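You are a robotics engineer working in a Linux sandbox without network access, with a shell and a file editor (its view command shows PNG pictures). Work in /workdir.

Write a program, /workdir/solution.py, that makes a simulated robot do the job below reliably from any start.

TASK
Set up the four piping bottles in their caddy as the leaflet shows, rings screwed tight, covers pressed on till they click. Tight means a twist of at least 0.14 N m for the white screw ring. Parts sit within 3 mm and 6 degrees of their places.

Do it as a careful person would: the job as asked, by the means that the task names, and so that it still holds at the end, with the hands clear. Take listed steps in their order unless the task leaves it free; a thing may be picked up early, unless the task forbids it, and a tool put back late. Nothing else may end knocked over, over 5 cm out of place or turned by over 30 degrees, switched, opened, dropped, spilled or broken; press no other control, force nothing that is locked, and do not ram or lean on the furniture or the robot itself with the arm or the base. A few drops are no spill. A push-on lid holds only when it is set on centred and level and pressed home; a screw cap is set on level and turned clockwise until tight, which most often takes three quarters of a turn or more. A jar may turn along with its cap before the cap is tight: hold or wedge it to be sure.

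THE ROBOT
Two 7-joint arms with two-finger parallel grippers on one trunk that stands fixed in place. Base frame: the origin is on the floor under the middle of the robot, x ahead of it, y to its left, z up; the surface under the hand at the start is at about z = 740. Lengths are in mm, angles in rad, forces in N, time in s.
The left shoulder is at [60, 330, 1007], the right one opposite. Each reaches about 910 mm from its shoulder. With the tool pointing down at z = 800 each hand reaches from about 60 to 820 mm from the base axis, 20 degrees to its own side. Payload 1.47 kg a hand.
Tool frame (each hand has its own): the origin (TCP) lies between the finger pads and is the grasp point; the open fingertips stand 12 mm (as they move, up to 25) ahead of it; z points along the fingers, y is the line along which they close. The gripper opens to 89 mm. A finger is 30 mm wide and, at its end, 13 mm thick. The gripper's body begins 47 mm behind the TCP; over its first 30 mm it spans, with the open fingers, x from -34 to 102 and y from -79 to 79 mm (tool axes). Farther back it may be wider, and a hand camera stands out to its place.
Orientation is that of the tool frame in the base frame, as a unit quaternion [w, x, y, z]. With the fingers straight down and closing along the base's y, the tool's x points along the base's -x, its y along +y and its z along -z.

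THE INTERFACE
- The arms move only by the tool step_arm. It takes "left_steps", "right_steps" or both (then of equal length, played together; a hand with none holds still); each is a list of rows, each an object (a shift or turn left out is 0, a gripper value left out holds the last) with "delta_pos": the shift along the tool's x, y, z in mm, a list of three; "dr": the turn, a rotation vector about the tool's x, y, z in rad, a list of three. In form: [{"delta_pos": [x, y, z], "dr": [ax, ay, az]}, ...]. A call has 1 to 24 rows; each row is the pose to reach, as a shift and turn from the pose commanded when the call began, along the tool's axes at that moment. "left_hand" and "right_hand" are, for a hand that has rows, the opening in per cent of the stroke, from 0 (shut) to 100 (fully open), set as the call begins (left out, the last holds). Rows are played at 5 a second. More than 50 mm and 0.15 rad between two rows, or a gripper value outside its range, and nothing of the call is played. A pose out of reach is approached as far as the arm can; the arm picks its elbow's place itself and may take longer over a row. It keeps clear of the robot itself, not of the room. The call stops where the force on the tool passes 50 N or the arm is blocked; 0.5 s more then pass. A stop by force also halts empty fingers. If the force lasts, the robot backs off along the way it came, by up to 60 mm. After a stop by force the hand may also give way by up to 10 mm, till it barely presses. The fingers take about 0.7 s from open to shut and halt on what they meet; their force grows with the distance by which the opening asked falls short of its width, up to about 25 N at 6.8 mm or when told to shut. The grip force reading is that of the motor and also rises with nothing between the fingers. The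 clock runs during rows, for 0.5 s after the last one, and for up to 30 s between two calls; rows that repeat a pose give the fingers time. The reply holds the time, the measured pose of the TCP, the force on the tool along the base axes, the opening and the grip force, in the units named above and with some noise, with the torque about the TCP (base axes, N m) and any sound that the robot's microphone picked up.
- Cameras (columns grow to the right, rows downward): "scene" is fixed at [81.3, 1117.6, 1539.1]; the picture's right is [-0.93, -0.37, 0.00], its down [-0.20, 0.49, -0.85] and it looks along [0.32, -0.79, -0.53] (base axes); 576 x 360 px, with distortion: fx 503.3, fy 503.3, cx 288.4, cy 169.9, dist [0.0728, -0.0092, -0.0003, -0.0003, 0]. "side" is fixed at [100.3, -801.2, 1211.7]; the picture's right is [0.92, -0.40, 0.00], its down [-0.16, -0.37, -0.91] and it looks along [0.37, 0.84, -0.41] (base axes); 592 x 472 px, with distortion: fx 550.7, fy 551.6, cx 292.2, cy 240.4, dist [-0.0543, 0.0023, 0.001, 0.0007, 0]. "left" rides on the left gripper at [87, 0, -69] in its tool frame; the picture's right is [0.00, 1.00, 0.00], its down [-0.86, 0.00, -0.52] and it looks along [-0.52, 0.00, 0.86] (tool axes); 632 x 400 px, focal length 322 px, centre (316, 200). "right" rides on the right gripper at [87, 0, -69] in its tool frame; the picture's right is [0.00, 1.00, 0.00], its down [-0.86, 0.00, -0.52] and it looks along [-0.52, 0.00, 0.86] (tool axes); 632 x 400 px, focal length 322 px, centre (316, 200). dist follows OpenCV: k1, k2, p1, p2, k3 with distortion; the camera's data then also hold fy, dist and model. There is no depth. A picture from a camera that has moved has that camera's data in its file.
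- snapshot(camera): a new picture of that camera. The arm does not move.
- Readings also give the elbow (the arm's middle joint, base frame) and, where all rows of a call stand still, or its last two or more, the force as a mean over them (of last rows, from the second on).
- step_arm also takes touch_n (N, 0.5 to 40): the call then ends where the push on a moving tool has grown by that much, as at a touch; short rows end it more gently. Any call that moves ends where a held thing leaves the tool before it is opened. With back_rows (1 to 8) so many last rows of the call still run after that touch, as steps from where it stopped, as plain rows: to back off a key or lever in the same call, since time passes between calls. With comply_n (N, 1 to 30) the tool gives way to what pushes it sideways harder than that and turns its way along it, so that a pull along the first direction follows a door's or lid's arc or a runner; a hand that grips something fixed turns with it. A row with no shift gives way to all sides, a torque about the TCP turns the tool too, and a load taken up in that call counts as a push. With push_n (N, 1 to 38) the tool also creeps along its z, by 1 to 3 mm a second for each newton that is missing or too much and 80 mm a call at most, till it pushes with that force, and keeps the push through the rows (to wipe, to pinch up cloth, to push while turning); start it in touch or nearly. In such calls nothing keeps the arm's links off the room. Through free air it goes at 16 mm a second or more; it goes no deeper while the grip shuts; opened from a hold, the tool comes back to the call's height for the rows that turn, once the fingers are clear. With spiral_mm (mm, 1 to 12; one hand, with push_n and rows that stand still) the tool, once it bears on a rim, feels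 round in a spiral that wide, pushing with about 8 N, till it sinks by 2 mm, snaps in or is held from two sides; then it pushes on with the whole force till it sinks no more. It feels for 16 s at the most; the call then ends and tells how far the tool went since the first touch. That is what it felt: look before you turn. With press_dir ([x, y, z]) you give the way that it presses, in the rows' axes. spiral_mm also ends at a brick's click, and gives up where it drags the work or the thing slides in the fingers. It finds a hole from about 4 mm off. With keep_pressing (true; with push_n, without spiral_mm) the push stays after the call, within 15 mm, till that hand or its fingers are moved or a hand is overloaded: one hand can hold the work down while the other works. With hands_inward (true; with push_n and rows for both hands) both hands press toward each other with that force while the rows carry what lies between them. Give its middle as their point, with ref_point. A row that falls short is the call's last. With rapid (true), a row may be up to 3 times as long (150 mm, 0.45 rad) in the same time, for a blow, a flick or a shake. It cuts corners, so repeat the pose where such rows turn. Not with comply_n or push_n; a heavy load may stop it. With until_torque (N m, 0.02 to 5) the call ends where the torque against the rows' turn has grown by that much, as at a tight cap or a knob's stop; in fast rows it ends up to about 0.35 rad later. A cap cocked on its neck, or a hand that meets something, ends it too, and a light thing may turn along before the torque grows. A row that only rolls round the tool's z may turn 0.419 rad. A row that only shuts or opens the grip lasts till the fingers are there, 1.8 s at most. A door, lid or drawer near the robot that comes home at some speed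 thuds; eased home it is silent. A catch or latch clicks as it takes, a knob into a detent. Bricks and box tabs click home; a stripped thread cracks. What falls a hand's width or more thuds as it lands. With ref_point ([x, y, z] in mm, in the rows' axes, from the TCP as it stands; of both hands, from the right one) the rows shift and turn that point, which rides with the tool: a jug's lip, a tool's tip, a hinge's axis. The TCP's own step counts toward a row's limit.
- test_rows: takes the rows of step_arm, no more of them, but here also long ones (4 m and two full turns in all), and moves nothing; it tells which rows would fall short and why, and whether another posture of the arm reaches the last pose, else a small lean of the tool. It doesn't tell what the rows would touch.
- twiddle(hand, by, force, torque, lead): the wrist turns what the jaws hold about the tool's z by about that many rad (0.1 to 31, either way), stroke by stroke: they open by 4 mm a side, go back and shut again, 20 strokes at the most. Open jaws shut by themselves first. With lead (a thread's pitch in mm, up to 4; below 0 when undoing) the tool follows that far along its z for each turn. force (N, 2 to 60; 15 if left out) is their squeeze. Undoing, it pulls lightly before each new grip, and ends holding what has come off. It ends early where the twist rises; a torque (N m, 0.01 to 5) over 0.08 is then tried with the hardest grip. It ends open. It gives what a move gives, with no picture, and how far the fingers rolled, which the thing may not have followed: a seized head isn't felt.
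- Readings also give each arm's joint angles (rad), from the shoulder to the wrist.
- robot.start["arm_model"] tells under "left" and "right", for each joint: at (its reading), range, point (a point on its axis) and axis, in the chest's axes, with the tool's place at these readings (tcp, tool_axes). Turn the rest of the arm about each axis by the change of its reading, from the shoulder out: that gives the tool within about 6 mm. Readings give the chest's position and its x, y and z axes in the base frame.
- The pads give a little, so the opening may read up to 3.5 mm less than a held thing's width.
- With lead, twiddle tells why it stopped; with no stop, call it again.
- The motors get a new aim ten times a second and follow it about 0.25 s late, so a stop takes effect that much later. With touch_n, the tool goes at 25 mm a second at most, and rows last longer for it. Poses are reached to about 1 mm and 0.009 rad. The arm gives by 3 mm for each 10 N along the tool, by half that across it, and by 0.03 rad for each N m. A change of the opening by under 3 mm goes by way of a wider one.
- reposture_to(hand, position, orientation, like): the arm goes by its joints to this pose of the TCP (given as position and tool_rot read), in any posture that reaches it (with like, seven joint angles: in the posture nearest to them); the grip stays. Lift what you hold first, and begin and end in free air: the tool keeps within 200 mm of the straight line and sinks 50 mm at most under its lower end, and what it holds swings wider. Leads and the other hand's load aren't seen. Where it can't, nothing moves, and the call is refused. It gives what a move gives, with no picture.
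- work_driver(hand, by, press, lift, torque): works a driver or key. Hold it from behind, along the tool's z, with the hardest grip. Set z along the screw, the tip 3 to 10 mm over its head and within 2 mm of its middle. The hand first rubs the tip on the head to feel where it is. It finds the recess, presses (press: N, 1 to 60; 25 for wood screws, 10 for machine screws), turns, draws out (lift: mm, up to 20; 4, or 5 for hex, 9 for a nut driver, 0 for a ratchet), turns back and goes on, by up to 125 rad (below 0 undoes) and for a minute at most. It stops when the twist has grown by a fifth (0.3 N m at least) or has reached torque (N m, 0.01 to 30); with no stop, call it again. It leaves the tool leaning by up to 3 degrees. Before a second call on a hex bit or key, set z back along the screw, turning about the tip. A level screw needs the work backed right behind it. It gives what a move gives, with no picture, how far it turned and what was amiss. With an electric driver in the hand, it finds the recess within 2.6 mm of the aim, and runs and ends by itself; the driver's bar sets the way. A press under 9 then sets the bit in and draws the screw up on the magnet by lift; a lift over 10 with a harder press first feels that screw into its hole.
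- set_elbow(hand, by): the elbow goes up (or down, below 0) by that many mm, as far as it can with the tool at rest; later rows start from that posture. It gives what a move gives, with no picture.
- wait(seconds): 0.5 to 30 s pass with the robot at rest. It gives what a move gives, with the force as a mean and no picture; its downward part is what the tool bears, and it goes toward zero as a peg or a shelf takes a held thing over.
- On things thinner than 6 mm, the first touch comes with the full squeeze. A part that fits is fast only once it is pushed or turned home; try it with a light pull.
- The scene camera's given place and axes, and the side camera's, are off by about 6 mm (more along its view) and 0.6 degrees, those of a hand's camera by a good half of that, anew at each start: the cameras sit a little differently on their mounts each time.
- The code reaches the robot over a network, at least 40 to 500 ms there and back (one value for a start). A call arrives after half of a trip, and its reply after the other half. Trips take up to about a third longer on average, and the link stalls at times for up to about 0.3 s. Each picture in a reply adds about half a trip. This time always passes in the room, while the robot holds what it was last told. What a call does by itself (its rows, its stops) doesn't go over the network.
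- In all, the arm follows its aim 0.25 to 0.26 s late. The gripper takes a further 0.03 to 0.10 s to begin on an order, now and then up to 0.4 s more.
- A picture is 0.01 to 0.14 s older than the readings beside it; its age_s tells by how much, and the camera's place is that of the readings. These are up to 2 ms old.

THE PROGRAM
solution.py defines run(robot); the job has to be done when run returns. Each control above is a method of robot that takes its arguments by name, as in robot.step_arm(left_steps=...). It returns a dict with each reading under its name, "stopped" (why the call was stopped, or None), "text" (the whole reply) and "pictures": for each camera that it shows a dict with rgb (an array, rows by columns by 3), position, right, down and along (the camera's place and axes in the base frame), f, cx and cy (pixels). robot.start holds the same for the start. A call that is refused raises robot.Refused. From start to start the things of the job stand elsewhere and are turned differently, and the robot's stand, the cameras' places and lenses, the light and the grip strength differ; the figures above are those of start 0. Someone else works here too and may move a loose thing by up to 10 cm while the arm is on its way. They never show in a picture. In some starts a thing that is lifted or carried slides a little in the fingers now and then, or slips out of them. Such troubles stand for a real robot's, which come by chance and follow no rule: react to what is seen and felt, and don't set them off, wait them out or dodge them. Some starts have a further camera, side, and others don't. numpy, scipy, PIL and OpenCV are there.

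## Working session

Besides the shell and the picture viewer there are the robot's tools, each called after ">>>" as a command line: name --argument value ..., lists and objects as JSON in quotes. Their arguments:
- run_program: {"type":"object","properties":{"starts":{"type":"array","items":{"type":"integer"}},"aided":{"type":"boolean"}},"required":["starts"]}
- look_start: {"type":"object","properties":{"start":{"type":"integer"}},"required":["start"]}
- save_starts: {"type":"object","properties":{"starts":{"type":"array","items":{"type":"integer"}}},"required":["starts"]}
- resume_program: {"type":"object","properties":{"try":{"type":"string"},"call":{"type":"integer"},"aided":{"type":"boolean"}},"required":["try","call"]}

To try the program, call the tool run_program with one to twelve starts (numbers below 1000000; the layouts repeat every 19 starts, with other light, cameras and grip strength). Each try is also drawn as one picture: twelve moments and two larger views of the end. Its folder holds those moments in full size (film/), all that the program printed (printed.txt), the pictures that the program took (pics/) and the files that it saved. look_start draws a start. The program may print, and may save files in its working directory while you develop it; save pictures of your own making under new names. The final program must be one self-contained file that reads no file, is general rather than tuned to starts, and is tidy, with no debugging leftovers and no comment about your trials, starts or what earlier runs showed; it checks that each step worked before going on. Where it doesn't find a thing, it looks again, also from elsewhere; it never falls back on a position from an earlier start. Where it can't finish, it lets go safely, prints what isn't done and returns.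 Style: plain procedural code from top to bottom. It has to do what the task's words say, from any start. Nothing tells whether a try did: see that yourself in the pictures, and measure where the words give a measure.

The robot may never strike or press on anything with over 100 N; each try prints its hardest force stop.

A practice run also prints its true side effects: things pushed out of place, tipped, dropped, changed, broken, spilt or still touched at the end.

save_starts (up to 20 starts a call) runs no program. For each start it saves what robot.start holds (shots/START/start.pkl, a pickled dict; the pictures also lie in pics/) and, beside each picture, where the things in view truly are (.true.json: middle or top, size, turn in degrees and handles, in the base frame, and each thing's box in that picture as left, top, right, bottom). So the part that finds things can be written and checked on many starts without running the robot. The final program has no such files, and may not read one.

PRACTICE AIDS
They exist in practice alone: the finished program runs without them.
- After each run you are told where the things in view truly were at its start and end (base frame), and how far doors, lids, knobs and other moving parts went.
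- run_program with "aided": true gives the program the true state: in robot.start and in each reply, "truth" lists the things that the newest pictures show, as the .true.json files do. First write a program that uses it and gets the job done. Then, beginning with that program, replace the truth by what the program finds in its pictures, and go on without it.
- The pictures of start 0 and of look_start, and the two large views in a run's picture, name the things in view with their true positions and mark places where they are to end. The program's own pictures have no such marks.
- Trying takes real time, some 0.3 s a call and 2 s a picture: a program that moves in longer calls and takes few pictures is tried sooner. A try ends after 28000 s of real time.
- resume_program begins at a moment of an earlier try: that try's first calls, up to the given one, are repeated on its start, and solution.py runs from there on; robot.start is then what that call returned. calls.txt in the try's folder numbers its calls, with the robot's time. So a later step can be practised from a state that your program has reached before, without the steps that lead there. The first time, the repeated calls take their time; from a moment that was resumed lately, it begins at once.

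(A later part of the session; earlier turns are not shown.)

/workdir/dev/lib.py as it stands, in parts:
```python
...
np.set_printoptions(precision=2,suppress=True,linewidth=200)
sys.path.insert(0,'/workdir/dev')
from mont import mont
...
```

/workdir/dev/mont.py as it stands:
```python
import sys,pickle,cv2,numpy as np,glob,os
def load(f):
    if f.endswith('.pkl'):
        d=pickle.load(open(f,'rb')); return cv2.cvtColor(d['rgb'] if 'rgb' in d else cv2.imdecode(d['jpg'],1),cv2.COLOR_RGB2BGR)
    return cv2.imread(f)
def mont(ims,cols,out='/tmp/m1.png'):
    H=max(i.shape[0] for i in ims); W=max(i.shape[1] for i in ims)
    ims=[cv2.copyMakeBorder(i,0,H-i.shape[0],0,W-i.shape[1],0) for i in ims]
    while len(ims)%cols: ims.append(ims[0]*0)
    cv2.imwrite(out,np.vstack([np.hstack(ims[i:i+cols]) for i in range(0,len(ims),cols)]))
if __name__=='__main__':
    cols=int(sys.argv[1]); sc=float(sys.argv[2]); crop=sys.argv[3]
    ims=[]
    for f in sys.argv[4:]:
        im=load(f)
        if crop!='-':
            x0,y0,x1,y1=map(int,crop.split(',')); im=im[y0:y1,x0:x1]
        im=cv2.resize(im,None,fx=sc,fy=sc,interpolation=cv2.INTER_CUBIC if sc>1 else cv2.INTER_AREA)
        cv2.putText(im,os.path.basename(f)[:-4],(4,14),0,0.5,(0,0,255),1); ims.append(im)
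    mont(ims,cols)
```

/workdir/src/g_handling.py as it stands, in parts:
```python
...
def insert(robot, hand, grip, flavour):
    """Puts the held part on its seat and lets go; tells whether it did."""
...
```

View /workdir/runs/036_start150/film.png

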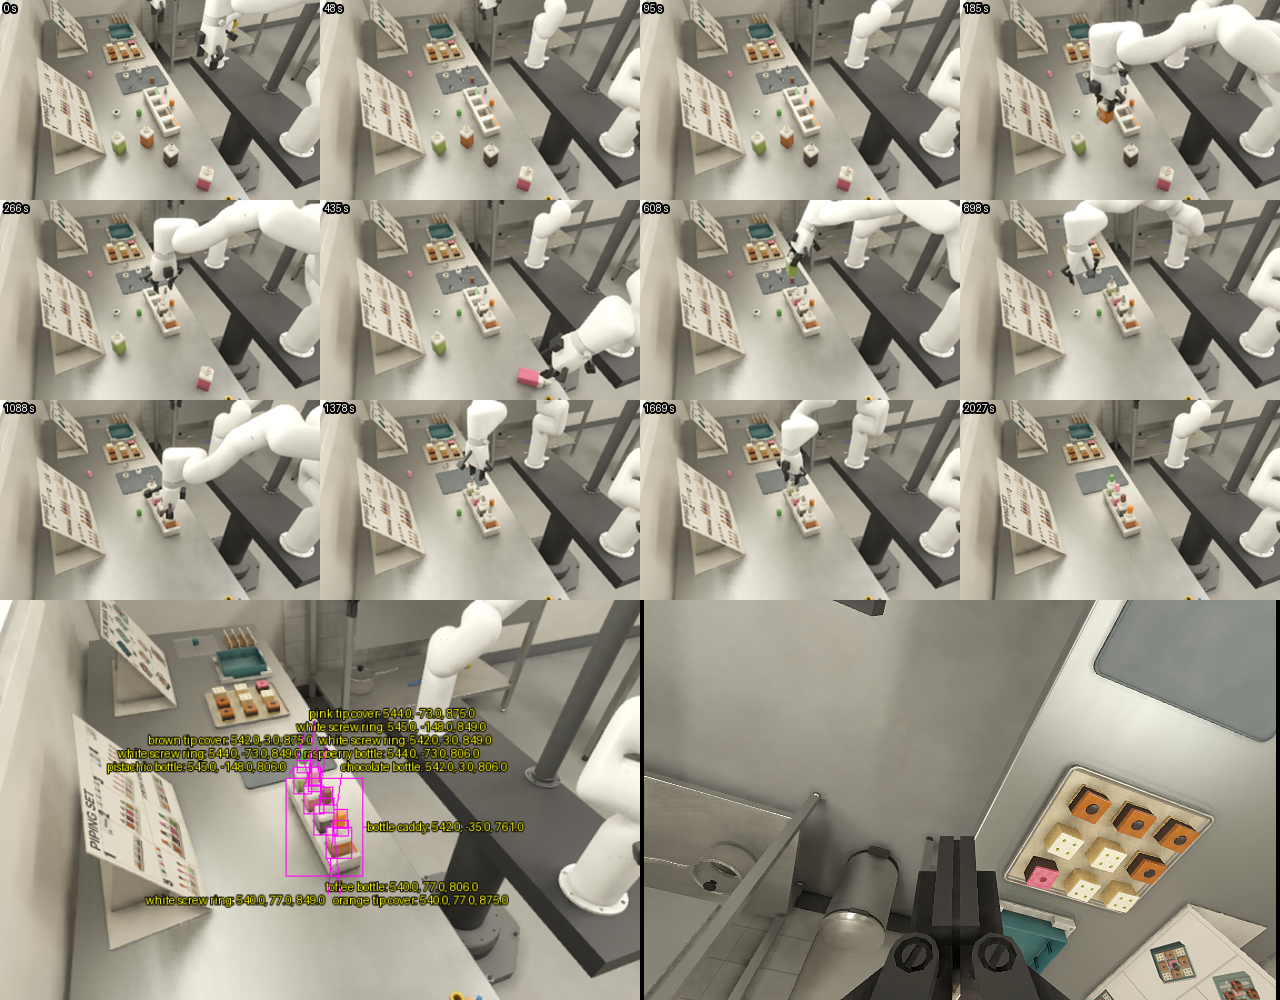

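```bash
cd /workdir; ls runs/036_start150/pics | wc -l; ls runs/036_start150/pics | sed -n '1,6p;$p'; cat > /tmp/t5.py <<'E'
import cv2,glob,json,numpy as np,sys
sys.path.insert(0,'/workdir/dev')
from mont import mont
cad={143:(421,-57),144:(305,30),145:(400,75),146:(423,93),147:(271,96),148:(469,65),149:(345,18),150:(542,-35),151:(272,15),152:(404,111),153:(450,140),154:(449,-35)}
ims=[]
for s,(x,y) in cad.items():
    fs=sorted(glob.glob('runs/036_start%d/pics/*.png'%s)+glob.glob('runs/036_start%d/pics/*.jpg'%s))
    im=cv2.imread(fs[-1]); im=cv2.resize(im,(420,266)); cv2.putText(im,str(s),(4,18),0,0.6,(0,0,255),2); ims.append(im)
mont(ims,4)
print(fs[-3:], cv2.imread(sorted(glob.glob('runs/036_start150/film/*'))[-1]).shape)
E
python3 /tmp/t5.py
```

```text
406
000_left.json
000_left.png
000_right.json
000_right.png
000_scene.json
000_scene.png
941_right.png
['runs/036_start154/pics/741_right.png', 'runs/036_start154/pics/749_right.png', 'runs/036_start154/pics/752_right.png'] (400, 640, 3)
```

View /tmp/m1.png

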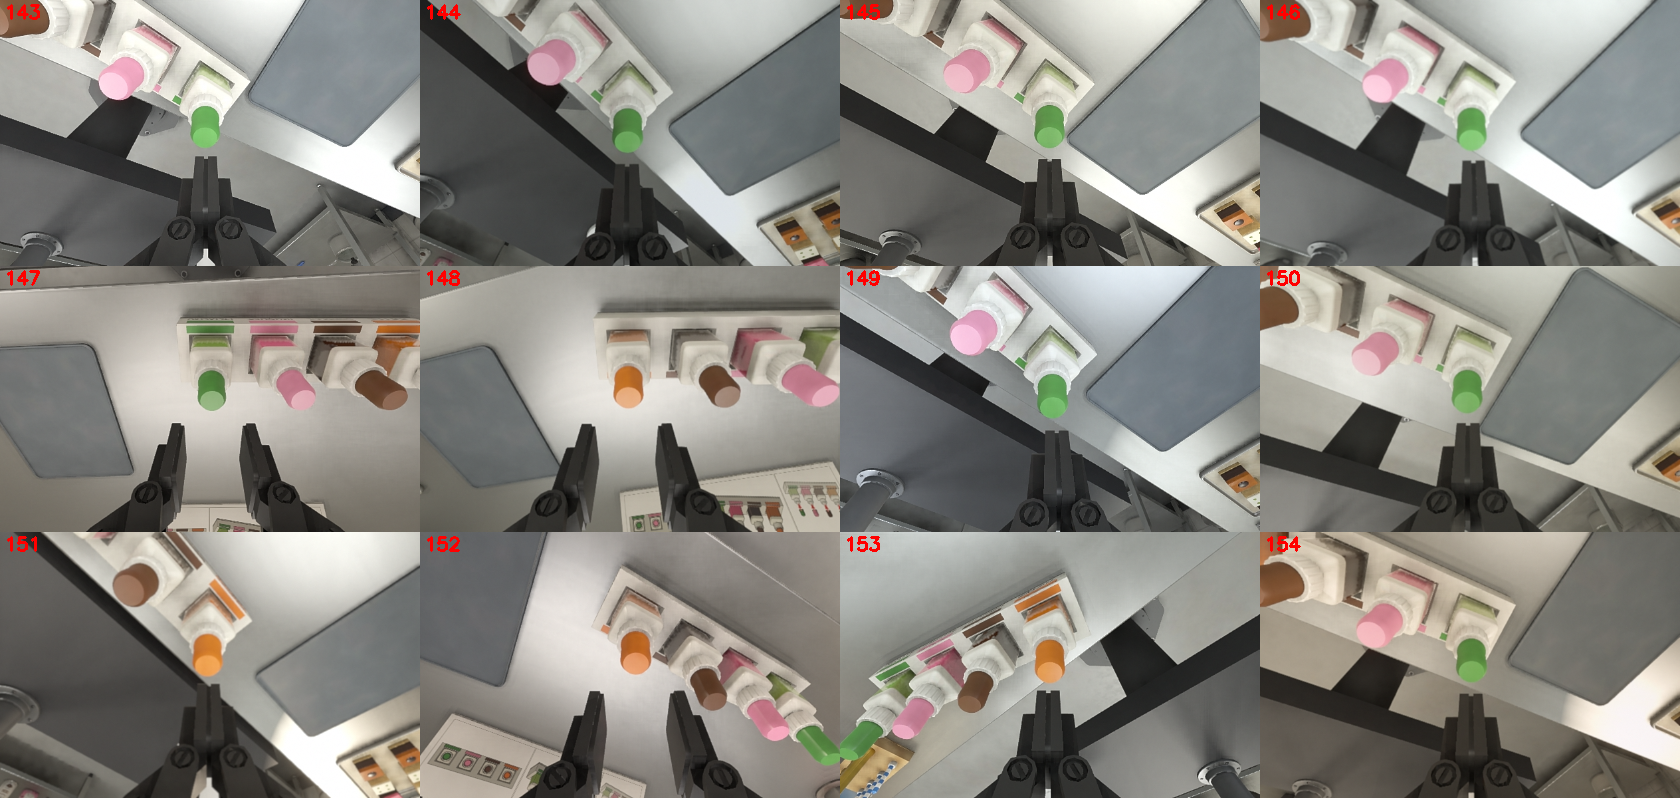

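```bash
cd /workdir; cat runs/036_start150/pics/941_right.json | head -c 600; echo; cat > /tmp/t6.py <<'E'
import cv2,glob,json,numpy as np,sys
sys.path.insert(0,'/workdir/dev')
from mont import mont
ims=[]
for s in (148,151):
    im=cv2.imread(sorted(glob.glob('runs/036_start%d/film/*'%s))[-1]); im=cv2.resize(im[100:340,200:480],None,fx=2.5,fy=2.5,interpolation=cv2.INTER_CUBIC); cv2.putText(im,str(s),(4,18),0,0.6,(0,0,255),2); ims.append(im)
mont(ims,2)
for s in range(143,155):
    seq=''
    for f in sorted(glob.glob('runs/036_start%d/pics/*.json'%s),key=lambda f:int(f.split('/')[-1].split('_')[0]))[1:]:
        if f.split('/')[-1].startswith('000'): continue
        d=json.load(open(f)); d=d.get('camera',d)
        r,dn,al,p=(np.array(d[k]) for k in ('right','down','along','position'))
        x=-0.86*dn-0.52*al; z=-0.52*dn+0.86*al
        tcp=p-87*x+69*z
        h=tcp[2]
        seq+= 'r' if abs(h-940)<3.5 else 'C' if abs(h-960)<3.5 or abs(h-985)<3.5 else 'h' if h<835 else '.'
    print(s,len(seq),seq[34:])
E
python3 /tmp/t6.py
```

```text
{"position": [623.5, -112.0, 1029.3], "right": [0.4388, -0.8985, 0.001], "down": [-0.7693, -0.3751, 0.5172], "along": [-0.4644, -0.2277, -0.8559], "f": 321.6, "cx": 316.0, "cy": 200.0, "age_s": 0.046}
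143 162 ..............r......rrr.C..rrrhrrrhC..rrrhC..rrrhC..rrrhC..rrrh..r..rrrh..rCrrrrhC..C.rrrh...CrrrrhC...rrrhC..CrrrhC..CrrrhC..C
144 171 rrr.C..rrr.C.C..rrr.C..rrr.CCCCCC..rrrhC..rrrhC..rrrhC..rrrhC..rrrhC..CrrrrhC..CrrrrhC..CrrrrhC..CrrrrhCC.rrrhC..CrrrhCC.CrrrhrrrrrrhC..C
145 206 rrr.C..rrr.C..rrr.C..rrr.C..rrrhC..rrrhrrrrrrhC..rrrhCrrrhC..rrrhC..rrrhC..CrrrrhC.C..CrrrrhC..CrrrrhC..CrrrrhC..CrrrhCC.CrrrhCC.CCCCCCCCCCCCCCCCCCCCCCCCCrrrhCrrrhCrrrhC..C
146 165 rrr.C..rrr.C..rrr.C..rrr.C..rrrhC..rrrhC..rrrhC..rrrhCrrrhC..rrrhC..CrrrrhC.C..CrrrrhC..CrrrrhC..CrrrrhCC.CrrrhC..CrrrhC..CrrrhC..C
147 160 rrr.C..rrr.C..rrr.C..rrr.C..rrrhC..rrrhC..rrrhC..rrrhCrrrhC..rrrhC..CrrrrhC..CrrrhC..C.rrhC..CrrrrhC..CrrrhC..CrrrhC..CrrrhC.C
148 162 rrr.C..rrr.C..rrr.C..rrr.C.C.C..rrrhC..rrrhC...rrrhC..rrrhC...rrrhC..CrrrrhC..CrrrrhC..CrrrrhC..C.rrrhC..CrrrhC..CrrrhC..rrrhCC.
149 179 rrr.C..rrr.rrrrrrrrrhCrrrhCrrr.C..rrr.C.C..rrr.C..rrrhC..rrrhC.CrrrhC..rrrhC..rrrhC..CrrrrhC..CrrrrhC..CrrrrhC..CrrrrhC..CrrrhC..rrrhCC.CrrrhC..C
150 199 rrr.C..rrr.C..rrr.rrrCCCCCCCCCCCCCCCCCCCCCCCCrrrhCrrr.C.C..rr.C..rrrhC..rrrhC..C...rrrhC..rrrhC..rrrhC..CrrrrhC..CrrrrhC..CrrrrhC.C..CrrrrhC..CrrrhC.CrrhC..CrrrhCC.C
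151 181 rrr.C..rrr.C..rrr.C..rrr.C..rrrhC..rrrhC..rrrhrrrhCrrrhC..rrrrrrhC.C..rrrrhC..rrrhC..CrrrrhC.C..CrrrrhC..CrrrrhC..CrrrrhC..CrrrhCC.CrrhC..CrrrhCC.C
152 169 rrr.C..rrr.C..rrr.C..rrr.C..rrrhC..rrrhC..rrrhC..rrrhCrrrhC..rrrhC..CrrrrhC..CrrrrhC..CrrrrhC..CrrrrhC..CrrrhCC.CrrrhC..CrrrhrrrrrrhC.C
153 161 rrr.C..rrr.C..rrr.C..rrr.C..rrrhC..rrrhC..rrrhC..rrrhCrrrhC..rrrhC..CrrrrhC..CrrrrhC..CrrrrhC..CrrrrhC.CrrrhC..rrrhCC.CrrrhC..C
154 165 rrr.C..rrr.C..rrr.C.C..rrr.C..rrrhrrrhC..rrrrrrhC..rrrhC..rrrhC..rrrhC..CrrrrhC..CrrrrhC..CrrrrhC..CrrrrhCC.CrrrhC..rrrhCC.rrrhC..C
```

View /tmp/m1.png

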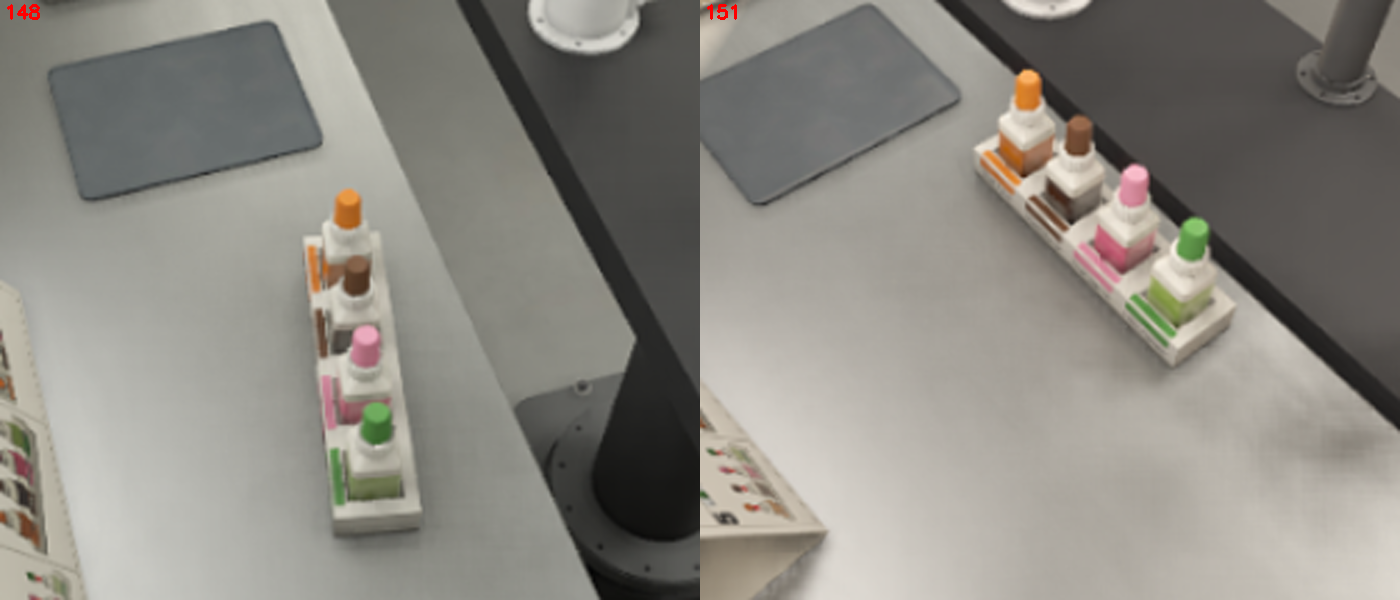

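```bash
cd /workdir; cat > /tmp/t7.py <<'E'
import cv2,glob,json,numpy as np,sys,re
sys.path.insert(0,'/workdir/dev')
from mont import mont
ims=[]
for s in range(143,155):
    fs=[f for f in sorted(glob.glob('runs/036_start%d/pics/*.json'%s),key=lambda f:int(f.split('/')[-1].split('_')[0])) if not f.split('/')[-1].startswith('000')]
    seq=''
    for f in fs:
        d=json.load(open(f))
        r,dn,al,p=(np.array(d[k]) for k in ('right','down','along','position'))
        h=(p-87*(-0.86*dn-0.52*al)+69*(-0.52*dn+0.86*al))[2]
        seq+= 'r' if abs(h-940)<6 else 'C' if abs(h-960)<6 or abs(h-985)<6 else 'h' if h<835 else '.'
    ev=[m.start() for m in re.finditer(r'(?<=rr)[h.](?=rrr|C{20})',seq) if m.start()>34]
    if s==145: ev.append(seq.rindex('C'*20)-7)
    print(s,ev, seq[30:70] if s==143 else '')
    for i in ev:
        j=i+1
        while j<len(seq) and seq[j] in 'rC' and seq[j:j+2] not in ('rh','r.'): j+=1
        for k in (i,min(j,len(fs)-1)):
            im=cv2.imread(fs[k].replace('.json','.png')); im=cv2.resize(im,(316,200)); cv2.putText(im,'%d p%d %s'%(s,k,'before' if k==i else 'after'),(4,16),0,0.5,(0,0,255),2); ims.append(im)
mont(ims,4)
E
python3 /tmp/t7.py
```

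```text
143 [65] rrrrrrr.C..rrr.C..rrr.C..rrr.C..rrrhrrrh
144 [159] 
145 [72, 161] 
146 [] 
147 [] 
148 [] 
149 [44] 
150 [51] 
151 [79] 
152 [158] 
153 [] 
154 [67] 
```

View /tmp/m1.png

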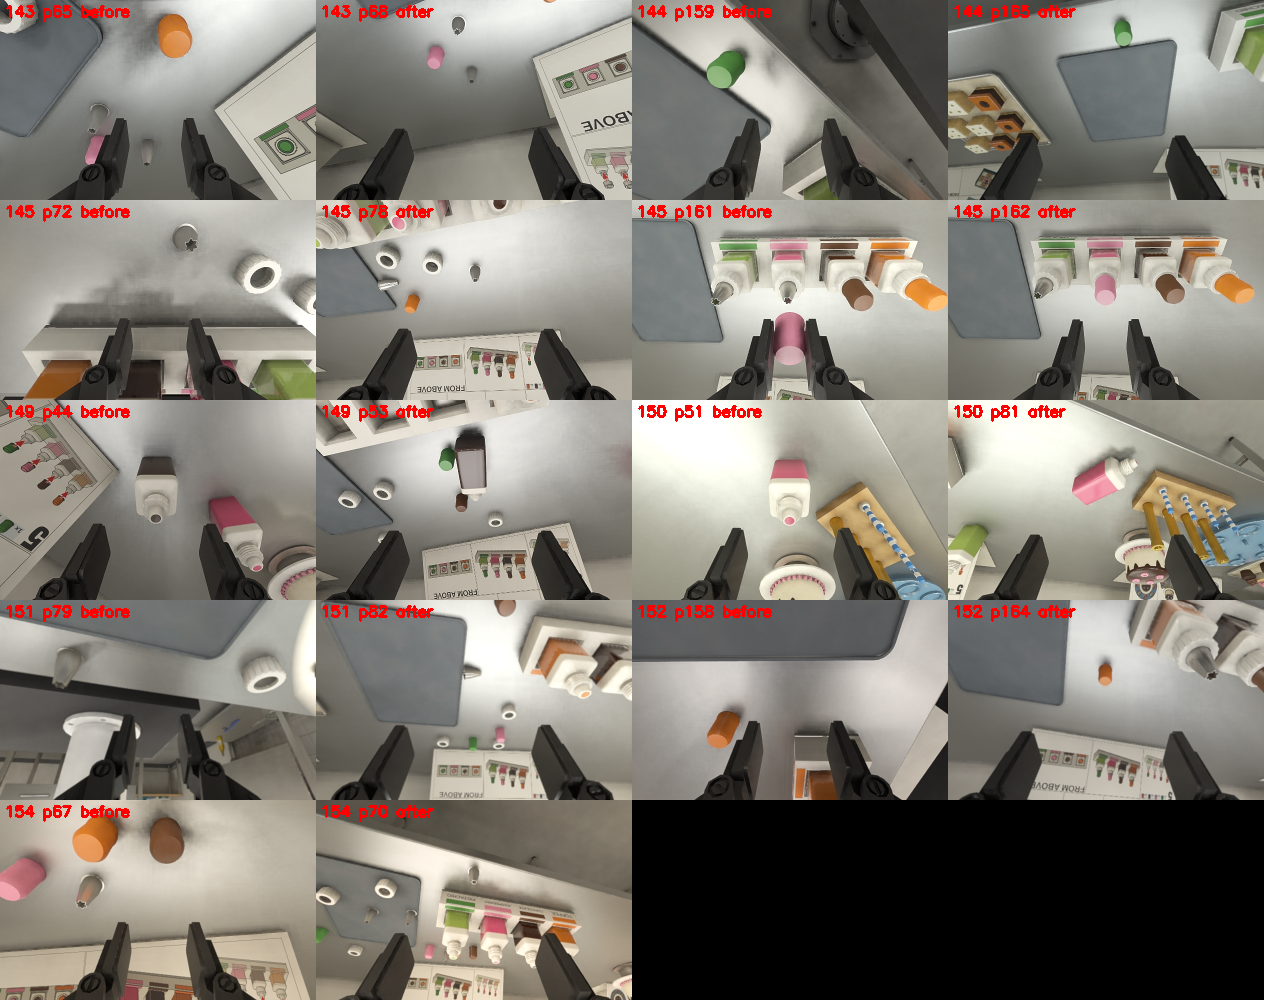

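```bash
cd /workdir; cmp solution.py runs/036_start154/solution.py && echo "identical to the tested file"; grep -n "^import\|^from" solution.py; grep -n -i "truth\|open(\|pickle\|trial\|debug\|earlier\|todo\|layout\|practice" solution.py; grep -n "print(" solution.py; grep -n "^\s*#" solution.py | cut -c1-130
```

```text
identical to the tested file
9:import collections
10:import functools
11:import itertools
13:import cv2
14:import numpy as np
15:from scipy import optimize, spatial
16:from scipy.spatial.transform import Rotation
1666:        print(f"The robot refused a call: {refusal}")
1671:    print(f"Not in place or not fast: {missing}." if missing else "All four bottles are set up.")
22:# A part's frame has its origin in the middle of its foot and z up its axis.
23:# wall: (height, half width, corner radius); bore: (height, radius);
24:# marks: sharp edges round the part, given like the wall's rows; spacing: of the points on its edges.
49:# The caddy's frame has its origin in the middle of its foot, x along the row of pockets.
56:# How a thing can rest: tilt of its axis, roll about it, height of its middle, and the period and number of headings.
65:# The scores from which a find is taken for true: in a survey, and after a close look from three sides.
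68:# How much the gleams on a nozzle count beside its edges.
70:# Colours as log(red / green), log(blue / green) and log brightness, all against the table's.
81:# The search grid's cell in mm and its margin in cells; pictures are kept as integers, FINE to a unit.
83:# The area that is searched: x from, x to, y from, y to.
86:# A hand's pose is (x, y, z, yaw, lean); the lean is about the line along which the fingers close.
89:# The arm's links, each as its length along the joint before it and its offset across, and the joints' useful ranges.
99:# For each kind: its width between the fingers, the height on it of the pads' middle, the height of its
100:# foot over the bottle's when it is put on, how far above its seat it can first touch anything, and the
101:# tilt from which it rights itself on the table.
111:# What the robot knows of the room, kept up to date as it works.
117:# ---------------------------------------------------------------- geometry
151:# ---------------------------------------------------------------- solid models
263:# ---------------------------------------------------------------- pictures
434:# ---------------------------------------------------------------- searching
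604:# ---------------------------------------------------------------- moving
810:# ---------------------------------------------------------------- finding things
1028:# ---------------------------------------------------------------- planning
1263:# ---------------------------------------------------------------- handling
1619:# ---------------------------------------------------------------- the job
```

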